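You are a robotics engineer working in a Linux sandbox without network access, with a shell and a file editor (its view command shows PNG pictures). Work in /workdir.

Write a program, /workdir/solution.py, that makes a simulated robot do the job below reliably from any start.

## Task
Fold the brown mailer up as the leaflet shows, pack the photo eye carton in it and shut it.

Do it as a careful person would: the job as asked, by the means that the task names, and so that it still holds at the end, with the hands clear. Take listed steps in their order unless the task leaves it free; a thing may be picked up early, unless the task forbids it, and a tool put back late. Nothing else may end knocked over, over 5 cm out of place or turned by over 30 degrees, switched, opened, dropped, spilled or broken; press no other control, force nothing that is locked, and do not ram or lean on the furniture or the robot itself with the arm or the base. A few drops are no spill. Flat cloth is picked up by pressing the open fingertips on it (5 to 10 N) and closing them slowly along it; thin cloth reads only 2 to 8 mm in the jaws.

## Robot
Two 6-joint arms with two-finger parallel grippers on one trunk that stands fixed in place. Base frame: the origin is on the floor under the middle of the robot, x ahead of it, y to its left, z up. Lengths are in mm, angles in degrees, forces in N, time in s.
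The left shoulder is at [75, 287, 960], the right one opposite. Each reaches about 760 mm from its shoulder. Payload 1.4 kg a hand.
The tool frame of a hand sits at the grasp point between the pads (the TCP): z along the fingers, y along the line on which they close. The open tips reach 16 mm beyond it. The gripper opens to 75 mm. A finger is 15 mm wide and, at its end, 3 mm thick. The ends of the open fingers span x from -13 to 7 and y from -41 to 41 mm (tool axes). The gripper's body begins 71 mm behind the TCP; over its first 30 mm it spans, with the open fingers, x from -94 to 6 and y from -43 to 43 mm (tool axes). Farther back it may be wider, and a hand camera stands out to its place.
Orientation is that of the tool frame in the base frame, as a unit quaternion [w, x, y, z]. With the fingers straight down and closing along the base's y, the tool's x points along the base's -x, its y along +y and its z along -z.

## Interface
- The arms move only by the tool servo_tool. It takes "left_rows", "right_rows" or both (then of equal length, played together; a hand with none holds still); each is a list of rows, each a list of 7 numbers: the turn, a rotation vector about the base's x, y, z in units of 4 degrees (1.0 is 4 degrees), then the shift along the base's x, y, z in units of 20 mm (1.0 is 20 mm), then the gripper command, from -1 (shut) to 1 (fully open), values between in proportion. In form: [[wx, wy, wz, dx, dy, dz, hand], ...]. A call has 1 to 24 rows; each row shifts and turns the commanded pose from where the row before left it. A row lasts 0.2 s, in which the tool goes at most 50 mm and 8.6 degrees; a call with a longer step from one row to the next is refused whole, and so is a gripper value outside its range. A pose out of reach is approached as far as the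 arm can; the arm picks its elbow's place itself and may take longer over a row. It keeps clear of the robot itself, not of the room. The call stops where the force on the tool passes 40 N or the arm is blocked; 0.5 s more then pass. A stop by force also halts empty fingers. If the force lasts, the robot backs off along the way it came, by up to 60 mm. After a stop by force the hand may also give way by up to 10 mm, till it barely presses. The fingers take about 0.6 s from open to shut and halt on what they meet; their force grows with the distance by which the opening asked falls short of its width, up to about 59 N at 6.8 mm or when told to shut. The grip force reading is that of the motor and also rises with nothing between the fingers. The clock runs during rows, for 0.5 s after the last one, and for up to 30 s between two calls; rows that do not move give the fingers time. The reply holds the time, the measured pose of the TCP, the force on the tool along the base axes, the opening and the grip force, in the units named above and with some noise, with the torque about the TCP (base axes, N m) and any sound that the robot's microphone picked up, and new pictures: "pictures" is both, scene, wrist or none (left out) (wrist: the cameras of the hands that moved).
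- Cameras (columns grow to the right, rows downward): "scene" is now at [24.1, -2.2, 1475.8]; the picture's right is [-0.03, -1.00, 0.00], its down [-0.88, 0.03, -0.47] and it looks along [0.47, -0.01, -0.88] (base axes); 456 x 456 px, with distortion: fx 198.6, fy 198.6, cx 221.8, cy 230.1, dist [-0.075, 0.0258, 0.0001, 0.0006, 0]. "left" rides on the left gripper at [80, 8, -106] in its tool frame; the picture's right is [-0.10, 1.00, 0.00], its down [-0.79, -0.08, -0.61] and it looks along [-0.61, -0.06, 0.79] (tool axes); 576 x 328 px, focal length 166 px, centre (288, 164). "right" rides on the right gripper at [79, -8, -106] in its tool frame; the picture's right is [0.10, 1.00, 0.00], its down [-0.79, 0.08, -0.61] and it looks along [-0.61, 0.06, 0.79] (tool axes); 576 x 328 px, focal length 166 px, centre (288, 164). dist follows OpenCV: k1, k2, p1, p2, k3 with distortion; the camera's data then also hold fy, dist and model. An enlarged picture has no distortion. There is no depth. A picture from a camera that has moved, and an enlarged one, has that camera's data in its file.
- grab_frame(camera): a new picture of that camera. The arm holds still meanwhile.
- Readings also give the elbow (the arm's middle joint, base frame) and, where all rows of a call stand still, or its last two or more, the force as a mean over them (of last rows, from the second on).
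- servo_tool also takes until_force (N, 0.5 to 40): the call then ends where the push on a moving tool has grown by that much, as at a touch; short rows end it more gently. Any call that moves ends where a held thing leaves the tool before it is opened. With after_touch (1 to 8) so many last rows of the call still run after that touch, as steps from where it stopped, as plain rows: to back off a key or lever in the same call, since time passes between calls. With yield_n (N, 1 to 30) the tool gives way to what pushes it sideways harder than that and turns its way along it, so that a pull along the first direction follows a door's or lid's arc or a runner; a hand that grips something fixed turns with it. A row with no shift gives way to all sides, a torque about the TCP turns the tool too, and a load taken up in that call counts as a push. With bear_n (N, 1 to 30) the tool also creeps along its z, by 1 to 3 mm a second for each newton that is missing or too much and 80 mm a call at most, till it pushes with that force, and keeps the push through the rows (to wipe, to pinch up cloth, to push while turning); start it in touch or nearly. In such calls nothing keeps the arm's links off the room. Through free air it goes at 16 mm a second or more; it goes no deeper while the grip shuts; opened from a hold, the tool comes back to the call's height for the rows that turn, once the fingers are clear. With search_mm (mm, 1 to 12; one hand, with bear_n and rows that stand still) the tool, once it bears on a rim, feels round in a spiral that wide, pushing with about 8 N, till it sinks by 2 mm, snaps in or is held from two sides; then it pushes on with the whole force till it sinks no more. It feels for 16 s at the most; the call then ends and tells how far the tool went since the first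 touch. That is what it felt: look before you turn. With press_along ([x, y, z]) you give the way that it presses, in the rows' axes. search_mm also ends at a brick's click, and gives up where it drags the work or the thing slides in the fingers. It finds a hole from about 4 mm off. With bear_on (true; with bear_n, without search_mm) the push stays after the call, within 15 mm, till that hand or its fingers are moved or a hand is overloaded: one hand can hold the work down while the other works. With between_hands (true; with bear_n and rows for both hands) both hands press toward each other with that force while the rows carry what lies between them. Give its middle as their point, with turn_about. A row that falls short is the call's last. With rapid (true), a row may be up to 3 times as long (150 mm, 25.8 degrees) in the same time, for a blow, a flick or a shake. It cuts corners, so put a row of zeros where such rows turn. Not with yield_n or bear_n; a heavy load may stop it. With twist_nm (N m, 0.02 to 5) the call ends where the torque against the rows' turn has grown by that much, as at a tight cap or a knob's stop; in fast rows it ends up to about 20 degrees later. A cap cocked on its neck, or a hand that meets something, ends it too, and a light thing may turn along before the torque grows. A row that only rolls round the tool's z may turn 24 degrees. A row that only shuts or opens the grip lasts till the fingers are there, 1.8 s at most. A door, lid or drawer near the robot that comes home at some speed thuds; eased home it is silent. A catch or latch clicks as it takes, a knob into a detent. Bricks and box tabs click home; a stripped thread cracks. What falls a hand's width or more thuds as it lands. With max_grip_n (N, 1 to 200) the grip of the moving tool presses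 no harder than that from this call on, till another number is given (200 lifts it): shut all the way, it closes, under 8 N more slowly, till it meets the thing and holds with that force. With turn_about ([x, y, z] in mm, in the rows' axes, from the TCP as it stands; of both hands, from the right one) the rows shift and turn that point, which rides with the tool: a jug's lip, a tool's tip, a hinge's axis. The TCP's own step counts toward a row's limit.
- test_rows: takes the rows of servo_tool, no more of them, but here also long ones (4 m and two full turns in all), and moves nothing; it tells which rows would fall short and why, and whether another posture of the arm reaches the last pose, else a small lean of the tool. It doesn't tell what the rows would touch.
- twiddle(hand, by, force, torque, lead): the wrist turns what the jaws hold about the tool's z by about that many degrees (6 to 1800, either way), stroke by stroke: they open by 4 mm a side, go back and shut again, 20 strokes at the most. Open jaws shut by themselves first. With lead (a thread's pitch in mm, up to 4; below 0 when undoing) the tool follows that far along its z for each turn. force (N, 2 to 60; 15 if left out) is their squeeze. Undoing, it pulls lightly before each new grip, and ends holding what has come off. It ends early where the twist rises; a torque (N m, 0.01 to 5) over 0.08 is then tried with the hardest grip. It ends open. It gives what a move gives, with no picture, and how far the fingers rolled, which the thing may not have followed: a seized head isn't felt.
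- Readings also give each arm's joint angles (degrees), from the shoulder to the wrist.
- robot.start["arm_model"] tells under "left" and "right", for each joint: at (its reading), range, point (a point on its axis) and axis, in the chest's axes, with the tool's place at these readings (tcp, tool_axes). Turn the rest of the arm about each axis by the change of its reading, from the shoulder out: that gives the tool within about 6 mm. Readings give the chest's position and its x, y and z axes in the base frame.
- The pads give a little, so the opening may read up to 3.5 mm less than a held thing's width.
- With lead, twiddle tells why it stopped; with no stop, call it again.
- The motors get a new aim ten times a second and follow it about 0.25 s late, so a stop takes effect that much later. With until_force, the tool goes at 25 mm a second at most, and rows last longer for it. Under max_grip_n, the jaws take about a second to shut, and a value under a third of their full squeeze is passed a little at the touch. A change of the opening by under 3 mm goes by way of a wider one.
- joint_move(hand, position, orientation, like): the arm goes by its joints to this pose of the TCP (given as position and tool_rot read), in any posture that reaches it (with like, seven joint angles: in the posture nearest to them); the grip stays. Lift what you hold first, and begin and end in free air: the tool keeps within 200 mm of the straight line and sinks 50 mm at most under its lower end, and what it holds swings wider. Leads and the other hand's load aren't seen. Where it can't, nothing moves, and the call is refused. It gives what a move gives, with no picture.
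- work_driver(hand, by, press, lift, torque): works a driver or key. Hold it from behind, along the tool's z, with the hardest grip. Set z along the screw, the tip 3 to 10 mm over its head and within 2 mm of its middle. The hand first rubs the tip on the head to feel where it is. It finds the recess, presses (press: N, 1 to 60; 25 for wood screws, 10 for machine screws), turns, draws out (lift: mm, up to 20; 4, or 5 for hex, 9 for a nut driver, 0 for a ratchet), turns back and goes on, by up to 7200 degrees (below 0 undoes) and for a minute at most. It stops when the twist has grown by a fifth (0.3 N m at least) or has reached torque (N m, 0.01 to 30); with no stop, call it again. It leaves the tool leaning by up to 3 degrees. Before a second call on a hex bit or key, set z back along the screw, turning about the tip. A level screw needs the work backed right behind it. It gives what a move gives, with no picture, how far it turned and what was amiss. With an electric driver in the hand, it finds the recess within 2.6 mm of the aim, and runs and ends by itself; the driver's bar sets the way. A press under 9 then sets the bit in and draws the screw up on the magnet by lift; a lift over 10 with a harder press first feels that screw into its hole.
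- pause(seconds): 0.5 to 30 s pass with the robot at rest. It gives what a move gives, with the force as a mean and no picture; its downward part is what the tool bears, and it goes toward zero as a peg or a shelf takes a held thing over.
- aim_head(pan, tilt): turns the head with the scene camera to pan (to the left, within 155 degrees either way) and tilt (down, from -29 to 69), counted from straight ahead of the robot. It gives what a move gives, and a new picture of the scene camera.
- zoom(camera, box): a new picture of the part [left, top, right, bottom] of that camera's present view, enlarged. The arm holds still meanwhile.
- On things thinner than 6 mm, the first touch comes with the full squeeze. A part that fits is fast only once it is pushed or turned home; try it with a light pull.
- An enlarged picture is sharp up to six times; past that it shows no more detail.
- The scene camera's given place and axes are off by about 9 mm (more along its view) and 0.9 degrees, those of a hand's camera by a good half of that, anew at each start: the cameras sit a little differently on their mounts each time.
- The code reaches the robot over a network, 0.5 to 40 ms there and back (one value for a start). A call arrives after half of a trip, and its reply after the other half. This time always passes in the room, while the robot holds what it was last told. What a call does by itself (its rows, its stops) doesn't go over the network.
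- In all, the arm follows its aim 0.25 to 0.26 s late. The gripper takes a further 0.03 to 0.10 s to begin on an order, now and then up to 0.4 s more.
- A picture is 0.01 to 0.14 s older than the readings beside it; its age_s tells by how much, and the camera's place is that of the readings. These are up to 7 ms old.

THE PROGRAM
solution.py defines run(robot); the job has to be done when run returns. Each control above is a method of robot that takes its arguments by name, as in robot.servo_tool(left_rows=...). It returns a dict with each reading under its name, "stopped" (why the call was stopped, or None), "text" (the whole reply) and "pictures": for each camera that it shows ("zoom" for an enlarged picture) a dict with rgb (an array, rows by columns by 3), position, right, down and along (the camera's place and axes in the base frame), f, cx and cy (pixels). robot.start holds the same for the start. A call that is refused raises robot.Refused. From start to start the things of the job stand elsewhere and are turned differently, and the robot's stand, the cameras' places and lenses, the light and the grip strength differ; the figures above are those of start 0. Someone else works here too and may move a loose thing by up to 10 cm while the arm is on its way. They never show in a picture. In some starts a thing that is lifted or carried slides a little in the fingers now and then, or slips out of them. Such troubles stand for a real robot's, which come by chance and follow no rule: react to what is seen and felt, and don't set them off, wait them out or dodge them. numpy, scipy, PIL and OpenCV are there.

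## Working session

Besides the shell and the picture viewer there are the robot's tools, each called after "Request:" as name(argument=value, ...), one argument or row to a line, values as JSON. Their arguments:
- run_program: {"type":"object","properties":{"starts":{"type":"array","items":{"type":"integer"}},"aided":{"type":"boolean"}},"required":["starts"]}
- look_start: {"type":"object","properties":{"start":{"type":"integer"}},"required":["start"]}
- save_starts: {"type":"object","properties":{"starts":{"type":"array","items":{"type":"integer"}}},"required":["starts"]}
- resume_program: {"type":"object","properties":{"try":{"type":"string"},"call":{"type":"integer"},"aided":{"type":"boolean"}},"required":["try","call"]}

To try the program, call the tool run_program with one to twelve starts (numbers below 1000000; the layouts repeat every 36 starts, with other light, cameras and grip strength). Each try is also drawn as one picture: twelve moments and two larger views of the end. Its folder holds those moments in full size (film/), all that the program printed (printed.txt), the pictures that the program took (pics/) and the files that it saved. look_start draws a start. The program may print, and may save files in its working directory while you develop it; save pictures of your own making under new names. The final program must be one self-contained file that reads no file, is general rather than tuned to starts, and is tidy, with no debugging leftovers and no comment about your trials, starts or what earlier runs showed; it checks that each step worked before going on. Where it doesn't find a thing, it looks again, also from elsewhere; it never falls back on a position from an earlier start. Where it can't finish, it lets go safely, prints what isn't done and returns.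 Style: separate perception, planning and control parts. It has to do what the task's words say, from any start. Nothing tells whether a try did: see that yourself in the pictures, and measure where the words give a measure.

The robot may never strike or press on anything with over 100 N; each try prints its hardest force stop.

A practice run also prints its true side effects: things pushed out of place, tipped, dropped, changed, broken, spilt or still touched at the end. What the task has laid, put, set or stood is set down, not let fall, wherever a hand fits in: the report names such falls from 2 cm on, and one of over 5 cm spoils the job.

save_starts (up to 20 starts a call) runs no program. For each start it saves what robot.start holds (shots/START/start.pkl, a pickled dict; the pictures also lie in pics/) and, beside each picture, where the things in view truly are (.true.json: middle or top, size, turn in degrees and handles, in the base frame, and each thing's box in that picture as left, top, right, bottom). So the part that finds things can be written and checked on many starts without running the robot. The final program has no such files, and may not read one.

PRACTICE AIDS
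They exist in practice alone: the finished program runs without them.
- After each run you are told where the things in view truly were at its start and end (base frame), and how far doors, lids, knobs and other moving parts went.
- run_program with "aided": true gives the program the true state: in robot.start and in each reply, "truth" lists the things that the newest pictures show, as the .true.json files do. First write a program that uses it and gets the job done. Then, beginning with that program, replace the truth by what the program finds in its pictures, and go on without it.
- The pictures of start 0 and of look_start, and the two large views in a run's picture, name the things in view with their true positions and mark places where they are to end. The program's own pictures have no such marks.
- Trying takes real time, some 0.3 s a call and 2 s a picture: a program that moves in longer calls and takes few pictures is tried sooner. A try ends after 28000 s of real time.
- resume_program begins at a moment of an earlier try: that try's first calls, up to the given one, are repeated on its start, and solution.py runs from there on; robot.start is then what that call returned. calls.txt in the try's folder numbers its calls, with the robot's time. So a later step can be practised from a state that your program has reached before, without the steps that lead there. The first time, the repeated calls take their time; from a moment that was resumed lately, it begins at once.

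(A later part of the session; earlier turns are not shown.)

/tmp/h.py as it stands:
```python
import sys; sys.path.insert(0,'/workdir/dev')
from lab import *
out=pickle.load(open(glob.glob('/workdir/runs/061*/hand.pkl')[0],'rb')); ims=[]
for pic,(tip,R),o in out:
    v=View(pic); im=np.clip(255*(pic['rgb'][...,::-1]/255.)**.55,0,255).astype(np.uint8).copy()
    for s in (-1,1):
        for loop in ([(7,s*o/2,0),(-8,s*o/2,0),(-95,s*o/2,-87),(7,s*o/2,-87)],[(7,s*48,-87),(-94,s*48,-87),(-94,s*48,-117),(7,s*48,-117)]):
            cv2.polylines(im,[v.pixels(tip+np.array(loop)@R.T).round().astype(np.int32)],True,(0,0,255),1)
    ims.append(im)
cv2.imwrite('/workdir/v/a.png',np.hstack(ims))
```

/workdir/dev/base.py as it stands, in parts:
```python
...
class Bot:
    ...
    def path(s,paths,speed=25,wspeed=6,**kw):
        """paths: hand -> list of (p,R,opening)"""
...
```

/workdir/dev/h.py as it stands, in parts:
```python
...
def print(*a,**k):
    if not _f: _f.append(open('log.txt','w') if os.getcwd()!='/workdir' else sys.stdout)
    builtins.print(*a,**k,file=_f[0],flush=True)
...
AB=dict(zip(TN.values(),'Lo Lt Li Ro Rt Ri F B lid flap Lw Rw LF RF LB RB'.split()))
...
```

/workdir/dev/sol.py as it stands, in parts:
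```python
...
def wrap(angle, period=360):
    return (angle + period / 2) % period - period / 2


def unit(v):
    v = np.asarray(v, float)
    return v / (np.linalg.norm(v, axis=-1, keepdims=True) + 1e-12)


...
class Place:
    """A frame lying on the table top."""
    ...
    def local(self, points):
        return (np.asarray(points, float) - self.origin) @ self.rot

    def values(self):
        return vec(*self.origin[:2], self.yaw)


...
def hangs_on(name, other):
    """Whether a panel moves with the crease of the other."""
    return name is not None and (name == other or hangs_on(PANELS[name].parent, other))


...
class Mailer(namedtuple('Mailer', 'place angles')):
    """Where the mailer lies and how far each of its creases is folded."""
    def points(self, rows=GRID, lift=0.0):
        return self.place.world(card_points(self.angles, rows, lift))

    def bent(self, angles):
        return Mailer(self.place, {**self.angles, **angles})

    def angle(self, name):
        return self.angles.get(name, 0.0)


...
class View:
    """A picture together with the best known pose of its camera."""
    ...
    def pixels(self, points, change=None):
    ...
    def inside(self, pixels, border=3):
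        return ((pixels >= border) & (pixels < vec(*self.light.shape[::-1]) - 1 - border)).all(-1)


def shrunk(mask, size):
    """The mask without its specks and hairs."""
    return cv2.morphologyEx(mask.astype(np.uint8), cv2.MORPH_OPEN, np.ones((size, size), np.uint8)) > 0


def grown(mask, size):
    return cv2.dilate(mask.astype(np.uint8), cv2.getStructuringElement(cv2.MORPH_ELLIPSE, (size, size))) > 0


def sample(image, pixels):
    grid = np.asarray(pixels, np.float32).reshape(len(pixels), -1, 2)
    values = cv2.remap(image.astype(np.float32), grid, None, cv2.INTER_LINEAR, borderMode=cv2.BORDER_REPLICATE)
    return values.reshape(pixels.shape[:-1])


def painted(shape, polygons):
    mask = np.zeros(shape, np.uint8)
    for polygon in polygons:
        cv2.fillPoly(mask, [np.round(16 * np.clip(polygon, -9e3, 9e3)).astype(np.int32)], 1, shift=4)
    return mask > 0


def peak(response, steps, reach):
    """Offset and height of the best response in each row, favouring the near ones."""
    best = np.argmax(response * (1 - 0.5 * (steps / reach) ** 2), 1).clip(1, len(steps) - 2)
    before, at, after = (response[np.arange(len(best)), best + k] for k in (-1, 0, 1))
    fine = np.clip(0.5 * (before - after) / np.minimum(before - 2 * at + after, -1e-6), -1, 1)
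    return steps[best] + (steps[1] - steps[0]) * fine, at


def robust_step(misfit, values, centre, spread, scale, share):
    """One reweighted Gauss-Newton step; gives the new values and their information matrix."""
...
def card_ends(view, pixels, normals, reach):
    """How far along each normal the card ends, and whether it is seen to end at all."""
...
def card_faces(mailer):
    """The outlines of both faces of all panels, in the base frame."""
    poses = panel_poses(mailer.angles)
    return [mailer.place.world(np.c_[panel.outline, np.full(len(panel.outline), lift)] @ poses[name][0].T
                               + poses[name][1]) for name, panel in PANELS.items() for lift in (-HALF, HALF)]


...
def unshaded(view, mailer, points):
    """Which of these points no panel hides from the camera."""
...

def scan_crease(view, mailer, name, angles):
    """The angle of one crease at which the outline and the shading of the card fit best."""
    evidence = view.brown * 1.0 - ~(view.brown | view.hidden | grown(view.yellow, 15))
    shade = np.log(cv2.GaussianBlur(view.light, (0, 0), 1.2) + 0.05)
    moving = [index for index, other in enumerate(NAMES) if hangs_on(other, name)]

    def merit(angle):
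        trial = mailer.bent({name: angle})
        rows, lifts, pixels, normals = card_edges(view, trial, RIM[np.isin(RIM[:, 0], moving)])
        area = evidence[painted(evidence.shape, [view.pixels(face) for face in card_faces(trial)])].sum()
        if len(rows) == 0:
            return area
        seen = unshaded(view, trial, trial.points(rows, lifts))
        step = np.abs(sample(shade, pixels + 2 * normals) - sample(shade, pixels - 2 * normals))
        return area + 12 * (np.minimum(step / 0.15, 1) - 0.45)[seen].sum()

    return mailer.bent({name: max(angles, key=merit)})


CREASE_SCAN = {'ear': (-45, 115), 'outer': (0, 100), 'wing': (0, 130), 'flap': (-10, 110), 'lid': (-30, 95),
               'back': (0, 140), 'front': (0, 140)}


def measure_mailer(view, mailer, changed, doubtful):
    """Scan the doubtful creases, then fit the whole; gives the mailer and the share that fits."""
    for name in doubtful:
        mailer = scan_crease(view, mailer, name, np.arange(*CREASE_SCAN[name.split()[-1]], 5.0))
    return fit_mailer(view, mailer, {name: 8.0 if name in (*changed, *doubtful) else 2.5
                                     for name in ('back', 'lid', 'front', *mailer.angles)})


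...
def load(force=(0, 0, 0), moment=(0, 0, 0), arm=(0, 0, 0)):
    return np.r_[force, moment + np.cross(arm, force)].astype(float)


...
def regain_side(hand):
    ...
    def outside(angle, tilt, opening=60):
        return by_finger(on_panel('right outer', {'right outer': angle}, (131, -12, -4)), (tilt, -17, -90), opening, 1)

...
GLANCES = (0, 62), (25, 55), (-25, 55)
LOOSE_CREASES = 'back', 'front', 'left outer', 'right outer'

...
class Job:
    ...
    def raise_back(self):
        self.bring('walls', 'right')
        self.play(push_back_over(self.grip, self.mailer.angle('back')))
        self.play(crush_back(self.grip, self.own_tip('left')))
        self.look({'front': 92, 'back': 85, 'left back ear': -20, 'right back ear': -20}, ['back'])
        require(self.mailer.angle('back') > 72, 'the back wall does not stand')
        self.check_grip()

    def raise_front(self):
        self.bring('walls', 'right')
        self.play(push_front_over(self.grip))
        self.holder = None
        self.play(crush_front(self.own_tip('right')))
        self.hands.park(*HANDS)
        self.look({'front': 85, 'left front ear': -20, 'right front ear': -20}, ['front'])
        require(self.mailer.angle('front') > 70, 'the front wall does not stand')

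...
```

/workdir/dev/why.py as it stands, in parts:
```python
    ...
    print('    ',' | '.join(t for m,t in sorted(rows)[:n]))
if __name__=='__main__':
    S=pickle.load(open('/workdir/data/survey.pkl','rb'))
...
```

```bash
cd /workdir; ls dev; cat > dev/lk.py <<'E'
"""offline access to saved looks"""
import sys,pickle,glob
sys.path.insert(0,'/workdir/dev')
import sol
from sol import *
from h import AB
def loadlooks(pattern):
    out=[]
    for f in sorted(glob.glob(f'/workdir/runs/{pattern}/looks.pkl')):
        with open(f,'rb') as fh:
            while True:
                try: d=pickle.load(fh)
                except EOFError: break
                d['run']=f.split('/')[-2]; out.append(d)
    return out
def view_of(d):
    pic={**d['pic'],'rgb':cv2.imdecode(d['pic']['rgb'],1)}
    v=View(pic); v.position=d['position']; v.rot=d['rot']
    v.hidden=np.unpackbits(d['hidden'])[:v.light.size].reshape(v.light.shape)>0
    return v
def mk(t): return Mailer(Place(*t[0]),dict(t[1]))
def draw(v,m,img=None,col=(255,0,0),k=1):
    img=cv2.resize(v.rgb,None,fx=k,fy=k,interpolation=cv2.INTER_CUBIC) if img is None else img
    for face in card_faces(m)[::2]:
        cv2.polylines(img,[np.round(((v.pixels(face)+0.5)*k-0.5)*16).astype(np.int32)],True,col,1,cv2.LINE_AA,4)
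    return img
def save(imgs,path,cols=3):
    h=max(i.shape[0] for i in imgs); w=max(i.shape[1] for i in imgs)
    rows=(len(imgs)+cols-1)//cols; out=np.zeros((rows*h,cols*w,3),np.uint8)
    for n,i in enumerate(imgs): out[n//cols*h:n//cols*h+i.shape[0],n%cols*w:n%cols*w+i.shape[1]]=i
    cv2.imwrite(path,out[...,::-1])
E
cat > /tmp/a.py <<'E'
import sys; sys.path.insert(0,'/workdir/dev')
from lk import *
L=[d for d in loadlooks('111_*') if d['who']=='fold_flap']
imgs=[]
for d in L:
    v=view_of(d); print(d['run'],v.rgb.shape,d['true'][0].round(1),d['est'][0].round(1),{AB[k]:(round(x),round(d['true'][1].get(k,-99))) for k,x in d['est'][1].items() if k in('back','lid','flap','left wing','right wing','front')})
    imgs.append(v.rgb)
    imgs.append(draw(v,mk(d['est'])))
save(imgs[:6],'/workdir/v/a.png',2)
E
python3 /tmp/a.py
```

```text
__pycache__
base.py
card.py
ctl.py
dry.py
ed.py
h.py
job.py
job_092.py
lab.py
opt.py
scan.py
sol.py
sol_old.py
tdrag.py
tgap.py
tpack.py
tpack2.py
vis.py
why.py
111_start13 (456, 456, 3) [379.6 111.9 -89.9] [379.3 111.9 -89.9] {'B': (87, 86), 'lid': (0, 3), 'F': (89, 89), 'Lw': (91, 90), 'Rw': (90, 90), 'flap': (71, 59)}
111_start2 (456, 456, 3) [426.   36.1 -95.4] [426.7  37.4 -95.1] {'B': (90, 88), 'lid': (0, 2), 'F': (89, 89), 'Lw': (91, 89), 'Rw': (89, 90), 'flap': (66, 55)}
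111_start5 (456, 456, 3) [364.   74.2 -83.6] [365.   74.4 -83.2] {'B': (89, 89), 'lid': (1, 2), 'F': (89, 90), 'Lw': (83, 83), 'Rw': (94, 92), 'flap': (79, 57)}
111_start6 (456, 456, 3) [398.7 123.9 -95.5] [381.7 126.5 -95.4] {'B': (82, 87), 'lid': (0, 2), 'F': (115, 89), 'Lw': (92, 90), 'Rw': (85, 90), 'flap': (77, 57)}
111_start9 (456, 456, 3) [385.7  63.2 -82.2] [371.7  61.6 -82.3] {'B': (85, 87), 'lid': (-1, 3), 'F': (89, 90), 'Lw': (95, 94), 'Rw': (91, 89), 'flap': (76, 58)}
```

View /workdir/v/a.png

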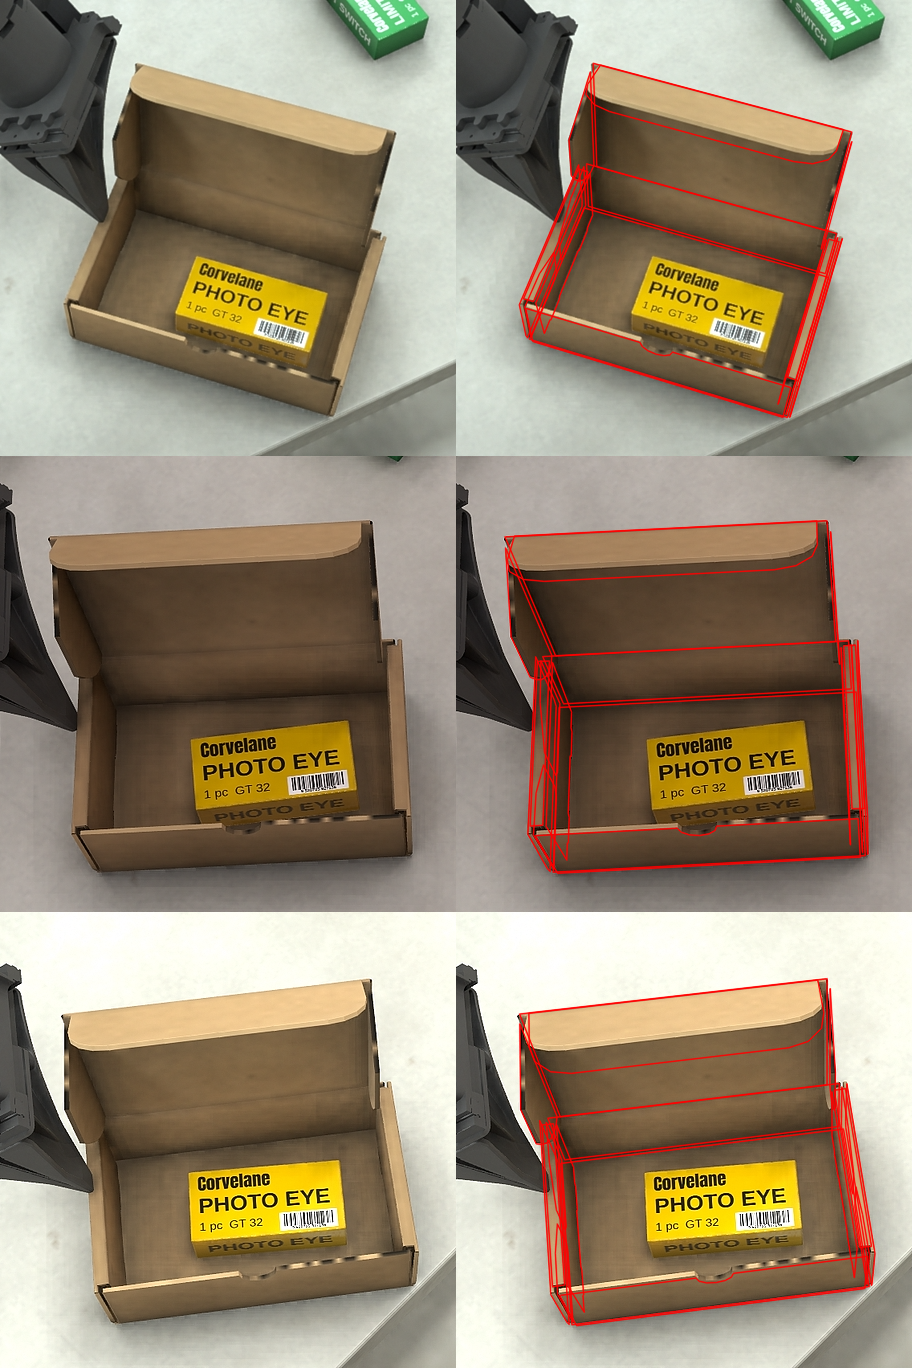

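```bash
cd /workdir; cat > /tmp/a.py <<'E'
import sys; sys.path.insert(0,'/workdir/dev')
from lk import *
L=[d for d in loadlooks('111_*') if d['who']=='fold_flap']
imgs=[]
for d in L:
    v=view_of(d); m=mk(d['start']).bent(d['expected'])
    s=scan_crease(v,m,'flap',np.arange(-10,110,5.)); f,sh=measure_mailer(v,m,('flap',),('flap',))
    f2,sh2=measure_mailer(v,m,('flap',),())
    print(d['run'],m.place.values().round(1),{AB[k]:round(m.angle(k)) for k in('back','lid','flap')},'scan',s.angle('flap'),'fit',f.place.values().round(1),round(f.angle('flap')),round(sh,2),'noscan',f2.place.values().round(1),round(f2.angle('flap')),round(sh2,2))
    t=Mailer(Place(*d['true'][0]),{**m.angles,**d['true'][1]})
    if d['run'][-2:] in('t6','t9'): imgs+= [draw(v,t),draw(v,f), np.dstack([v.brown*255,v.hidden*255,v.yellow*255]).astype(np.uint8)]
save(imgs[:6],'/workdir/v/a.png',3)
E
python3 /tmp/a.py
```

```text
111_start13 [379.5 112.2 -90.1] {'B': 86, 'lid': -1, 'flap': 53} scan 70.0 fit [379.3 111.9 -89.9] 71 0.87 noscan [379.3 111.9 -89.9] 54 0.88
111_start2 [426.8  39.2 -95.5] {'B': 89, 'lid': -1, 'flap': 53} scan 65.0 fit [426.7  37.4 -95.1] 66 0.89 noscan [426.8  37.5 -95.1] 55 0.83
111_start5 [364.5  75.1 -83.6] {'B': 86, 'lid': -1, 'flap': 53} scan 80.0 fit [365.   74.4 -83.2] 79 0.9 noscan [365.   74.5 -83.2] 54 0.89
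111_start6 [400.4 124.1 -95.3] {'B': 84, 'lid': 0, 'flap': 53} scan 80.0 fit [399.6 124.9 -95.3] 79 0.42 noscan [399.6 124.9 -95.4] 53 0.4
111_start9 [383.2  65.4 -82.1] {'B': 84, 'lid': -1, 'flap': 53} scan 90.0 fit [384.5  63.6 -82.3] 90 0.44 noscan [384.5  63.6 -82.3] 53 0.46
```

View /workdir/v/a.png

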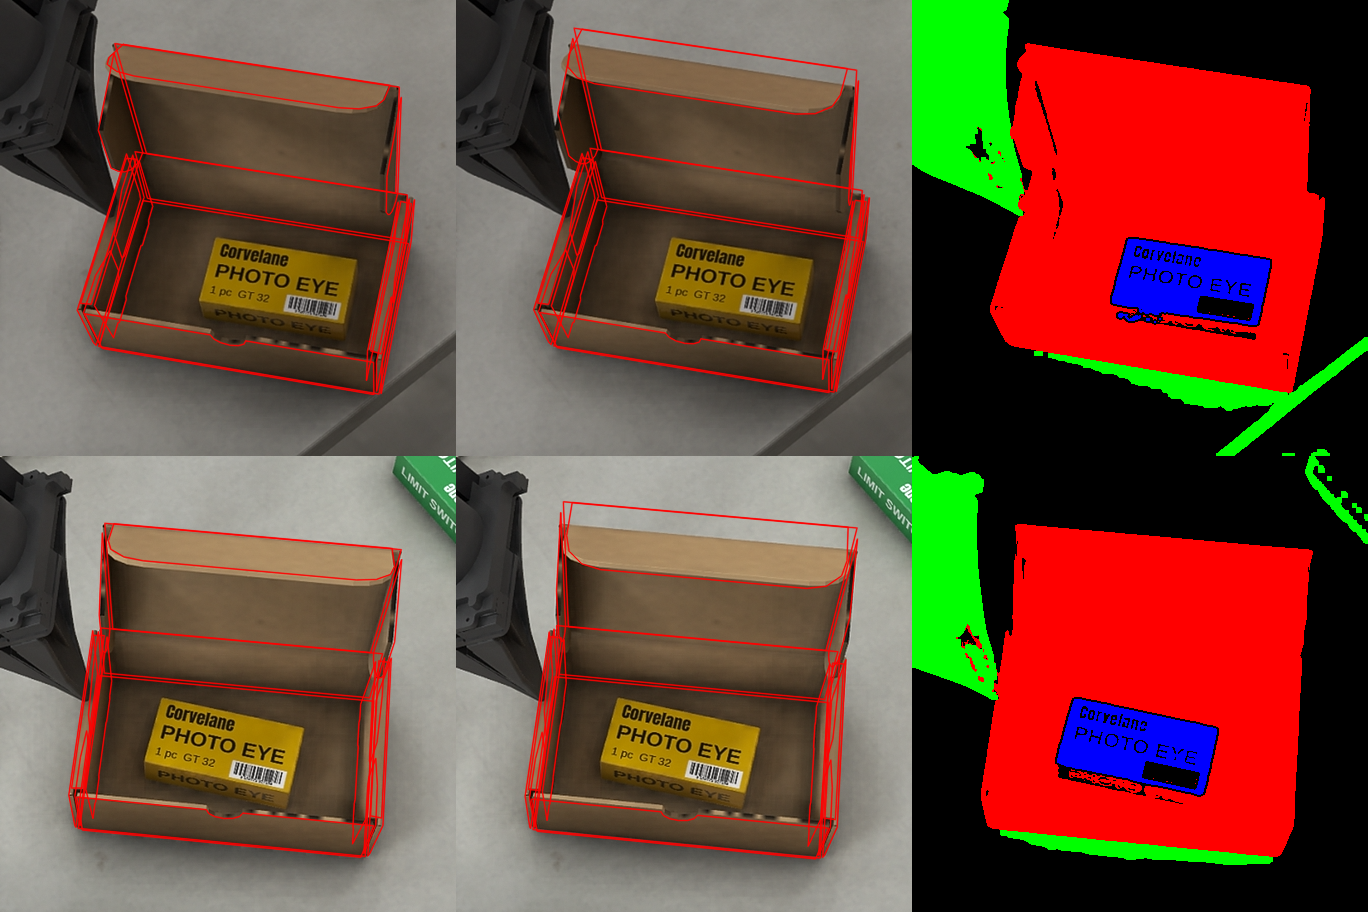

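```bash
cd /workdir; ls runs/*/looks.pkl | wc -l; nproc; cat > dev/bench.py <<'E'
import sys; sys.path.insert(0,'/workdir/dev')
from lk import *
import multiprocessing as mp, time
cv2.setNumThreads(1)
KEY=('front','back','flap','left wing','right wing','left outer','right outer','left front ear','left back ear','right front ear','right back ear')
def one(d):
    v=view_of(d) if not REHIDE else REHIDE(d); m=mk(d['start']).bent(d['expected'] or {})
    A=d['true'][1]
    t=time.process_time(); f,sh=FN(v,m,tuple(d['expected'] or ()),tuple(d['doubtful'])); t=time.process_time()-t
    e={}
    if d['true'][0] is not None:
        P=Place(*d['true'][0]); e['pos']=np.linalg.norm(P.local(f.place.origin)[:2]); e['yaw']=abs(wrap(f.place.yaw-P.yaw))
    for k in KEY:
        if k in A and (k in d['doubtful'] or k in (d['expected'] or ()) or k in('front',)): e[k.replace('left ','').replace('right ','')+'|'+k]=f.angle(k)-A[k]
    if 'back' in A and 'lid' in A: e['tilt']=f.angle('back')+f.angle('lid')-A['back']-A['lid']
    return e,sh,t,(f.place.values(),f.angles)
REHIDE=None
def bench(fn,pattern='1[01]*',show=14,rehide=None):
    global FN,REHIDE; FN=fn; REHIDE=rehide
    L=[d for d in loadlooks(pattern) if d['true'][0] is not None and np.linalg.norm(d['true'][0][:2]-d['start'][0][:2])<25 and abs(wrap(d['true'][0][2]-d['start'][0][2]))<15]
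    with mp.Pool() as p: R=p.map(one,L)
    print(len(L),'looks; share',np.percentile([r[1] for r in R],[0,5,50]).round(2),'time',np.mean([r[2] for r in R]).round(2))
    keys={}
    for d,r in zip(L,R):
        for k,x in r[0].items(): keys.setdefault(k.split('|')[0],[]).append((abs(x),x,d['run'],d['n'],d['who'],k.split('|')[-1],r[1]))
    for k,v in keys.items():
        a=np.array([x[0] for x in v]); v.sort(reverse=True)
        print(f'{k:10s} n{len(a)} p50 {np.median(a):.1f} p90 {np.percentile(a,90):.1f} max:',*[f"{x[1]:.0f}@{x[2].replace('_start','s')}#{x[3]}{x[4][:9]}({x[6]:.2f})" for x in v[:4]])
    return L,R
if __name__=='__main__': bench(sol.measure_mailer)
E
time python3 dev/bench.py
```

```text
27
2
358 looks; share [0.1 0.6 0.8] time 0.22
pos        n358 p50 1.0 p90 2.1 max: 18@111s9#460shut_lid(0.60) 13@111s6#485shut_lid(0.32) 11@111s11#163raise_fro(0.14) 9@108s6#123pinch_fro(0.29)
yaw        n358 p50 0.2 p90 0.5 max: 5@111s11#163raise_fro(0.14) 4@108s6#123pinch_fro(0.29) 1@111s9#378fold_wing(0.70) 1@111s2#392fold_wing(0.72)
front      n268 p50 0.9 p90 3.3 max: 27@111s6#485shut_lid(0.32) 16@108s13#129bring(0.67) -16@111s11#205pinch_fro(0.87) -16@111s11#204raise_fro(0.86)
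tilt       n197 p50 0.4 p90 1.1 max: 10@102s14#191lock_side(0.46) 9@101s14#193lock_side(0.46) 9@100s14#193lock_side(0.44) -7@111s9#395fold_flap(0.44)
back       n53 p50 0.6 p90 1.3 max: 2@111s6#212tuck_ears(0.75) 2@111s2#216tuck_ears(0.73) 1@111s13#197tuck_ears(0.79) -1@111s5#315lock_side(0.94)
outer      n12 p50 0.3 p90 0.7 max: -1@102s14#208lock_side(0.66) -1@100s14#243lock_side(0.56) -1@111s13#219lock_side(0.69) -1@101s14#240lock_side(0.63)
front ear  n40 p50 1.2 p90 14.1 max: -20@111s11#163raise_fro(0.14) 18@111s11#204raise_fro(0.86) -16@111s9#169raise_fro(0.73) 15@111s5#167raise_fro(0.84)
wing       n12 p50 1.3 p90 4.5 max: 6@107s14#372fold_wing(0.67) -5@111s6#406fold_wing(0.87) 2@107s14#340fold_wing(0.68) 2@111s9#378fold_wing(0.70)
flap       n9 p50 22.4 p90 46.7 max: 47@111s6#548shut_lid(0.76) 47@111s6#485shut_lid(0.32) 32@111s9#395fold_flap(0.44) 23@111s6#423fold_flap(0.42)
back ear   n20 p50 0.9 p90 1.6 max: -2@111s13#144raise_bac(0.83) -2@111s2#159raise_bac(0.75) -2@108s6#157raise_bac(0.71) -1@111s6#157raise_bac(0.77)
real	1m0.487s
user	1m30.131s
sys	0m0.817s
```

```bash
cd /workdir; cat > /tmp/fit2.py <<'E'
import sys; sys.path.insert(0,'/workdir/dev')
from bench import *
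def card_edges(view, mailer, rim=RIM):
    """The rim of each panel as the camera sees it: rows of RIM, their lifts, pixels and normals."""
    middle = view.pixels(mailer.points(rim))
    along = unit(view.pixels(mailer.points(rim[:, :3] + rim[:, [5, 4, 3]] * vec(0, -0.5, 0.5))) - middle)
    normals = along[:, ::-1] * vec(1, -1)
    outward = view.pixels(mailer.points(rim[:, :3] + rim[:, [5, 3, 4]] * vec(0, 1, 1))) - middle
    normals *= np.where((outward * normals).sum(1) < 0, -1, 1)[:, None]
    lifts = np.where(((view.pixels(mailer.points(rim, HALF)) - middle) * normals).sum(1) < 0, -HALF, HALF)
    pixels = view.pixels(mailer.points(rim, lifts))
    seen = view.inside(pixels) & (sample(view.hidden, pixels) < 0.5)
    return rim[seen], lifts[seen], pixels[seen], normals[seen]
def shade_ends(view,pixels,normals,reach):
    steps = np.arange(-reach - 1, reach + 1.01, 0.5)
    line = pixels[:, None] + steps[:, None] * normals[:, None]
    shade = sample(view.shade, line)
    drop, steps, line = shade[:, :-4] - shade[:, 4:], steps[2:-2], line[:, 2:-2]
    if P['abs']: drop=np.maximum(drop,-P['abs']*drop)
    drop[sample(view.card, line) < 0.9] = 0
    offset, height = peak(np.minimum(drop,P['cap']+0.05*drop), steps, reach)
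    return offset, height > P['thr']
P=dict(abs=0,thr=0.1,cap=0.3,reaches=(18, 14, 10, 7, 4, 3, 2.5),w=0.03,maxr=18)
def fit_mailer(view, mailer, spreads):
    view.shade=np.log(view.light+0.05); view.card=~grown(~shrunk(grown(view.brown,5),1),9)&~grown(view.yellow,9)
    names = list(spreads)
    start = np.r_[mailer.place.values(), [mailer.angles.get(name, 0) for name in names]]
    values, spread = start, vec(8, 8, 5, *spreads.values())
    def posed(values):
        return Mailer(Place(*values[:3]), {**mailer.angles, **dict(zip(names, values[3:]))})
    for reach in P['reaches']:
        trial=posed(values)
        rows, lifts, pixels, normals = card_edges(view, trial)
        cover = painted(view.light.shape, [view.pixels(face) for face in card_faces(trial)])
        outer = sample(cover, pixels + 1.8 * normals) < 0.3
        if outer.sum() < 10:
            return mailer, 0.0
        keep=outer | (rows[:,5]<0)&unshaded(view,trial,trial.points(rows,lifts))&(P['w']>0)&(reach<=P['maxr'])
        rows, lifts, pixels, normals, outer = rows[keep], lifts[keep], pixels[keep], normals[keep], outer[keep]
        offset, found = card_ends(view, pixels, normals, reach)
        o2, f2 = shade_ends(view, pixels, normals, reach)
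        offset=np.where(outer,offset,o2); found=np.where(outer,found,f2)
        def misfit(values):
            return ((view.pixels(posed(values).points(rows, lifts)) - pixels) * normals).sum(1)[found] - offset[found]
        for _ in range(2):
            values, _ = robust_step(misfit, values, start, spread, reach / 3, np.where(outer,0.15,P['w'])[found])
    return posed(values), (np.abs(misfit(values)) < 1.5)[outer[found]].sum() / outer.sum()
def measure(view,mailer,changed,doubtful):
    for name in doubtful:
        mailer = scan_crease(view, mailer, name, np.arange(*CREASE_SCAN[name.split()[-1]], 5.0))
    return fit_mailer(view, mailer, {name: 8.0 if name in (*changed, *doubtful) else 2.5 for name in ('back', 'lid', 'front', *mailer.angles)})
if __name__=='__main__':
    for upd in eval(sys.argv[1]):
        P.update(upd); print('==',upd); bench(measure,'111*')
E
python3 dev/bench.py >/dev/null & sleep 0; kill %1; time python3 /tmp/fit2.py "[dict(w=0,reaches=(36,26,18,12,7,4,2.5)),dict(w=0.05),dict(abs=0.7)]"
```

```text
== {'w': 0, 'reaches': (36, 26, 18, 12, 7, 4, 2.5)}
232 looks; share [0.5 0.6 0.8] time 0.27
pos        n232 p50 1.1 p90 2.2 max: 15@111s9#460shut_lid(0.74) 10@111s9#395fold_flap(0.70) 5@111s6#128bring(0.61) 4@111s2#392fold_wing(0.72)
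yaw        n232 p50 0.2 p90 0.5 max: 1@111s6#128bring(0.61) 1@111s9#378fold_wing(0.75) 1@111s2#392fold_wing(0.72) 1@111s13#110pinch_fro(0.72)
front      n180 p50 0.8 p90 2.8 max: 27@111s6#485shut_lid(0.48) -16@111s11#205pinch_fro(0.87) -15@111s11#204raise_fro(0.88) 7@111s6#496lean_on(0.72)
back       n35 p50 0.5 p90 1.3 max: 2@111s6#212tuck_ears(0.73) 2@111s2#216tuck_ears(0.65) 1@111s9#196tuck_ears(0.81) -1@111s5#315lock_side(0.94)
tilt       n138 p50 0.5 p90 1.1 max: -4@111s9#395fold_flap(0.70) 2@111s6#283lock_side(0.59) 2@111s9#258lock_side(0.52) 2@111s5#289lock_side(0.62)
back ear   n12 p50 0.6 p90 1.5 max: -2@111s13#144raise_bac(0.82) -1@111s6#157raise_bac(0.77) -1@111s2#159raise_bac(0.76) -1@111s5#143raise_bac(0.88)
front ear  n32 p50 1.5 p90 14.1 max: -20@111s11#163raise_fro(0.78) -16@111s9#169raise_fro(0.70) 15@111s5#167raise_fro(0.84) 14@111s11#204raise_fro(0.88)
outer      n7 p50 0.2 p90 0.5 max: -1@111s13#219lock_side(0.68) -0@111s5#253lock_side(0.75) -0@111s9#225lock_side(0.72) 0@111s6#241lock_side(0.60)
wing       n10 p50 1.1 p90 2.0 max: -5@111s6#406fold_wing(0.81) 2@111s9#378fold_wing(0.75) 1@111s13#342fold_wing(0.87) 1@111s9#347fold_wing(0.74)
flap       n8 p50 22.4 p90 46.7 max: 47@111s6#548shut_lid(0.83) 47@111s6#485shut_lid(0.48) 30@111s9#395fold_flap(0.70) 23@111s6#423fold_flap(0.88)
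== {'w': 0.05}
232 looks; share [0.5 0.6 0.8] time 0.27
pos        n232 p50 1.1 p90 2.1 max: 16@111s9#460shut_lid(0.74) 5@111s6#128bring(0.63) 3@111s13#110pinch_fro(0.73) 3@111s2#392fold_wing(0.66)
yaw        n232 p50 0.2 p90 0.5 max: 1@111s6#128bring(0.63) 1@111s2#392fold_wing(0.66) 1@111s13#110pinch_fro(0.73) 1@111s9#378fold_wing(0.63)
front      n180 p50 0.5 p90 2.9 max: 27@111s6#485shut_lid(0.55) -16@111s11#205pinch_fro(0.87) -15@111s11#204raise_fro(0.88) 7@111s6#488lean_on(0.70)
back       n35 p50 0.6 p90 1.3 max: 2@111s6#212tuck_ears(0.73) 2@111s2#216tuck_ears(0.66) -2@111s5#315lock_side(0.92) 1@111s9#196tuck_ears(0.82)
tilt       n138 p50 0.5 p90 1.0 max: 2@111s6#283lock_side(0.55) 2@111s9#258lock_side(0.54) 2@111s5#289lock_side(0.66) 2@111s2#275lock_side(0.64)
back ear   n12 p50 0.6 p90 1.5 max: -2@111s13#144raise_bac(0.82) -1@111s6#157raise_bac(0.77) -1@111s2#159raise_bac(0.76) -1@111s5#143raise_bac(0.88)
front ear  n32 p50 3.1 p90 14.8 max: -20@111s11#163raise_fro(0.79) -15@111s9#169raise_fro(0.70) 15@111s11#204raise_fro(0.88) 15@111s5#167raise_fro(0.84)
outer      n7 p50 0.2 p90 0.6 max: -1@111s13#219lock_side(0.67) -0@111s9#225lock_side(0.73) -0@111s5#253lock_side(0.68) -0@111s2#236lock_side(0.63)
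wing       n10 p50 1.1 p90 2.3 max: -4@111s6#406fold_wing(0.91) 2@111s9#378fold_wing(0.63) -2@111s2#392fold_wing(0.66) 1@111s13#342fold_wing(0.88)
flap       n8 p50 22.4 p90 41.7 max: 47@111s6#485shut_lid(0.55) 40@111s6#548shut_lid(0.71) 29@111s9#395fold_flap(0.89) 23@111s6#423fold_flap(0.89)
== {'abs': 0.7}
232 looks; share [0.5 0.6 0.8] time 0.28
pos        n232 p50 1.1 p90 2.1 max: 16@111s9#460shut_lid(0.73) 5@111s6#128bring(0.62) 3@111s13#110pinch_fro(0.73) 3@111s5#114bring(0.76)
yaw        n232 p50 0.2 p90 0.5 max: 1@111s6#128bring(0.62) 1@111s2#392fold_wing(0.63) 1@111s13#110pinch_fro(0.73) 1@111s9#378fold_wing(0.70)
front      n180 p50 0.5 p90 3.4 max: 27@111s6#485shut_lid(0.70) -16@111s11#205pinch_fro(0.87) -14@111s11#204raise_fro(0.87) 7@111s6#548shut_lid(0.71)
back       n35 p50 0.6 p90 1.4 max: 2@111s6#212tuck_ears(0.73) 2@111s2#216tuck_ears(0.66) -1@111s5#315lock_side(0.93) -1@111s13#278lock_side(0.87)
tilt       n138 p50 0.5 p90 1.0 max: 2@111s6#283lock_side(0.57) 2@111s9#258lock_side(0.54) 2@111s5#289lock_side(0.67) 2@111s2#275lock_side(0.65)
back ear   n12 p50 0.6 p90 1.4 max: -2@111s13#144raise_bac(0.82) -1@111s6#157raise_bac(0.76) -1@111s2#159raise_bac(0.76) -1@111s5#143raise_bac(0.88)
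front ear  n32 p50 1.1 p90 14.3 max: -20@111s11#163raise_fro(0.79) -16@111s9#169raise_fro(0.71) 15@111s5#167raise_fro(0.83) 14@111s11#204raise_fro(0.87)
outer      n7 p50 0.2 p90 0.7 max: -1@111s13#219lock_side(0.68) -1@111s9#225lock_side(0.73) -0@111s5#253lock_side(0.79) -0@111s2#236lock_side(0.63)
wing       n10 p50 1.1 p90 2.3 max: -4@111s6#406fold_wing(0.89) 2@111s9#378fold_wing(0.70) 1@111s13#342fold_wing(0.91) 1@111s6#372fold_wing(0.71)
flap       n8 p50 22.3 p90 42.0 max: 47@111s6#485shut_lid(0.70) 40@111s6#548shut_lid(0.71) 29@111s9#395fold_flap(0.87) 23@111s6#423fold_flap(0.90)
real	2m2.913s
user	3m34.069s
sys	0m0.915s
```

```bash
cd /workdir; cat >> /tmp/fit2.py <<'E'
E
python3 - <<'E'
s=open('/tmp/fit2.py').read()
i=s.index('def measure(')
s=s[:i]+'''
def scan_crease(view, mailer, name, angles):
    evidence = view.brown * 1.0 - ~(view.brown | view.hidden | grown(view.yellow, 15))
    shade = np.log(cv2.GaussianBlur(view.light, (0, 0), 1.2) + 0.05)
    moving = [index for index, other in enumerate(NAMES) if hangs_on(other, name)]
    def merit(angle):
        trial = mailer.bent({name: angle})
        rows, lifts, pixels, normals = card_edges(view, trial, RIM[np.isin(RIM[:, 0], moving)])
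        area = evidence[painted(evidence.shape, [view.pixels(face) for face in card_faces(trial)])].sum()
        if len(rows) == 0:
            return area
        seen = unshaded(view, trial, trial.points(rows, lifts))
        step = np.abs(sample(shade, pixels + 2.5 * normals) - sample(shade, pixels - 2.5 * normals))
        return area + P['sw'] * (np.minimum(step / 0.15, 1) - 0.45)[seen].sum()
    return mailer.bent({name: max(angles, key=merit)})
P.update(sw=24,rounds=2,ears=0,step=5.0)
def measure(view,mailer,changed,doubtful):
    if P['ears'] and doubtful==('front',): doubtful+=('left front ear','right front ear')
    if doubtful==('lid',): doubtful+=('flap',)
    for count in range(P['rounds'] if doubtful else 1):
        before=mailer
        for name in doubtful:
            mailer = scan_crease(view, mailer, name, np.arange(*CREASE_SCAN[name.split()[-1]], P['step']))
        if count and all(abs(before.angle(name)-mailer.angle(name))<5 for name in doubtful): return before,share
        mailer,share=fit_mailer(view, mailer, {name: 8.0 if name in (*changed, *doubtful) else 2.5 for name in ('back', 'lid', 'front', *mailer.angles)})
    return mailer,share
if __name__=='__main__':
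    for upd in eval(sys.argv[1]):
        P.update(upd); print('==',upd); bench(measure,sys.argv[2] if len(sys.argv)>2 else '111*',only=len(sys.argv)>3)
'''
open('/tmp/fit2.py','w').write(s)
s=open('/workdir/dev/bench.py').read()
s=s.replace("show=14,rehide=None","show=14,rehide=None,only=False").replace("    with mp.Pool()","    if only: L=[d for d in L if d['doubtful']]\n    with mp.Pool()")
open('/workdir/dev/bench.py','w').write(s)
E
time python3 /tmp/fit2.py "[dict(w=0.05,abs=0.5,reaches=(36,26,18,12,7,4,2.5),ears=1),dict(sw=50,rounds=3,step=4.)]" '1[01]*' only
```

```text
== {'w': 0.05, 'abs': 0.5, 'reaches': (36, 26, 18, 12, 7, 4, 2.5), 'ears': 1}
129 looks; share [0.4 0.6 0.8] time 0.75
pos        n129 p50 1.2 p90 2.2 max: 16@111s9#460shut_lid(0.71) 4@108s13#109pinch_fro(0.76) 3@107s14#372fold_wing(0.74) 3@111s2#392fold_wing(0.65)
yaw        n129 p50 0.2 p90 0.5 max: 1@111s2#392fold_wing(0.65) 1@108s13#109pinch_fro(0.76) 1@111s9#378fold_wing(0.63) 1@107s14#372fold_wing(0.74)
front      n119 p50 0.8 p90 3.2 max: 27@111s6#485shut_lid(0.61) 7@111s6#548shut_lid(0.78) -6@111s11#204raise_fro(0.95) -5@108s13#109pinch_fro(0.76)
tilt       n90 p50 0.4 p90 1.4 max: 9@100s14#193lock_side(0.42) 9@102s14#191lock_side(0.44) 9@101s14#193lock_side(0.43) 2@111s9#258lock_side(0.54)
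back       n53 p50 0.6 p90 1.3 max: -2@102s14#277lock_side(0.65) 2@111s6#212tuck_ears(0.74) 2@111s2#216tuck_ears(0.66) -1@111s5#315lock_side(0.92)
outer      n12 p50 0.4 p90 0.9 max: -1@100s14#243lock_side(0.61) -1@102s14#208lock_side(0.70) -1@111s13#219lock_side(0.68) -1@101s14#240lock_side(0.66)
front ear  n40 p50 0.6 p90 4.7 max: 6@108s6#239lock_side(0.64) 6@111s9#196tuck_ears(0.82) 5@108s6#209tuck_ears(0.67) -5@111s5#315lock_side(0.92)
wing       n12 p50 1.2 p90 2.4 max: -4@111s6#406fold_wing(0.89) 2@107s14#372fold_wing(0.74) 2@111s9#378fold_wing(0.63) 2@107s14#340fold_wing(0.72)
flap       n9 p50 0.4 p90 3.8 max: -11@111s6#485shut_lid(0.61) 2@111s6#548shut_lid(0.78) -2@111s13#448shut_lid(0.92) -0@111s6#423fold_flap(0.91)
back ear   n20 p50 0.6 p90 1.3 max: -2@111s13#144raise_bac(0.82) -1@111s6#157raise_bac(0.75) -1@111s2#159raise_bac(0.75) -1@111s5#143raise_bac(0.89)
== {'sw': 50, 'rounds': 3, 'step': 4.0}
129 looks; share [0.4 0.6 0.8] time 0.98
pos        n129 p50 1.2 p90 2.2 max: 17@111s9#460shut_lid(0.68) 4@108s13#109pinch_fro(0.77) 3@111s2#392fold_wing(0.65) 3@111s6#283lock_side(0.58)
yaw        n129 p50 0.2 p90 0.5 max: 1@111s2#392fold_wing(0.65) 1@108s13#109pinch_fro(0.77) 1@111s9#378fold_wing(0.60) 1@111s5#289lock_side(0.67)
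front      n119 p50 0.8 p90 3.2 max: 27@111s6#485shut_lid(0.65) -16@111s11#204raise_fro(0.89) -7@108s13#109pinch_fro(0.77) 7@111s6#548shut_lid(0.73)
tilt       n90 p50 0.5 p90 1.4 max: 9@101s14#193lock_side(0.42) 9@100s14#193lock_side(0.42) 9@102s14#191lock_side(0.44) 2@111s9#258lock_side(0.54)
back       n53 p50 0.6 p90 1.3 max: -2@102s14#277lock_side(0.65) 2@111s6#212tuck_ears(0.72) 2@111s2#216tuck_ears(0.66) 1@111s9#196tuck_ears(0.81)
outer      n12 p50 0.5 p90 0.9 max: -1@102s14#208lock_side(0.70) -1@100s14#243lock_side(0.61) -1@111s13#219lock_side(0.68) -1@101s14#240lock_side(0.66)
front ear  n40 p50 0.6 p90 5.1 max: 12@111s11#204raise_fro(0.89) 7@108s6#209tuck_ears(0.67) 6@111s6#212tuck_ears(0.72) 6@108s6#239lock_side(0.61)
wing       n12 p50 1.4 p90 3.5 max: -4@111s6#406fold_wing(0.87) 4@111s9#378fold_wing(0.60) 3@107s14#372fold_wing(0.67) 2@107s14#340fold_wing(0.72)
flap       n9 p50 0.4 p90 14.8 max: 17@111s13#448shut_lid(0.90) 14@111s6#485shut_lid(0.65) -10@111s6#548shut_lid(0.73) 0@111s2#406fold_flap(0.90)
back ear   n20 p50 0.6 p90 1.3 max: -2@111s13#144raise_bac(0.83) -1@111s6#157raise_bac(0.76) -1@111s2#159raise_bac(0.76) -1@111s5#143raise_bac(0.87)
real	2m2.418s
user	3m51.618s
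sys	0m1.120s
```

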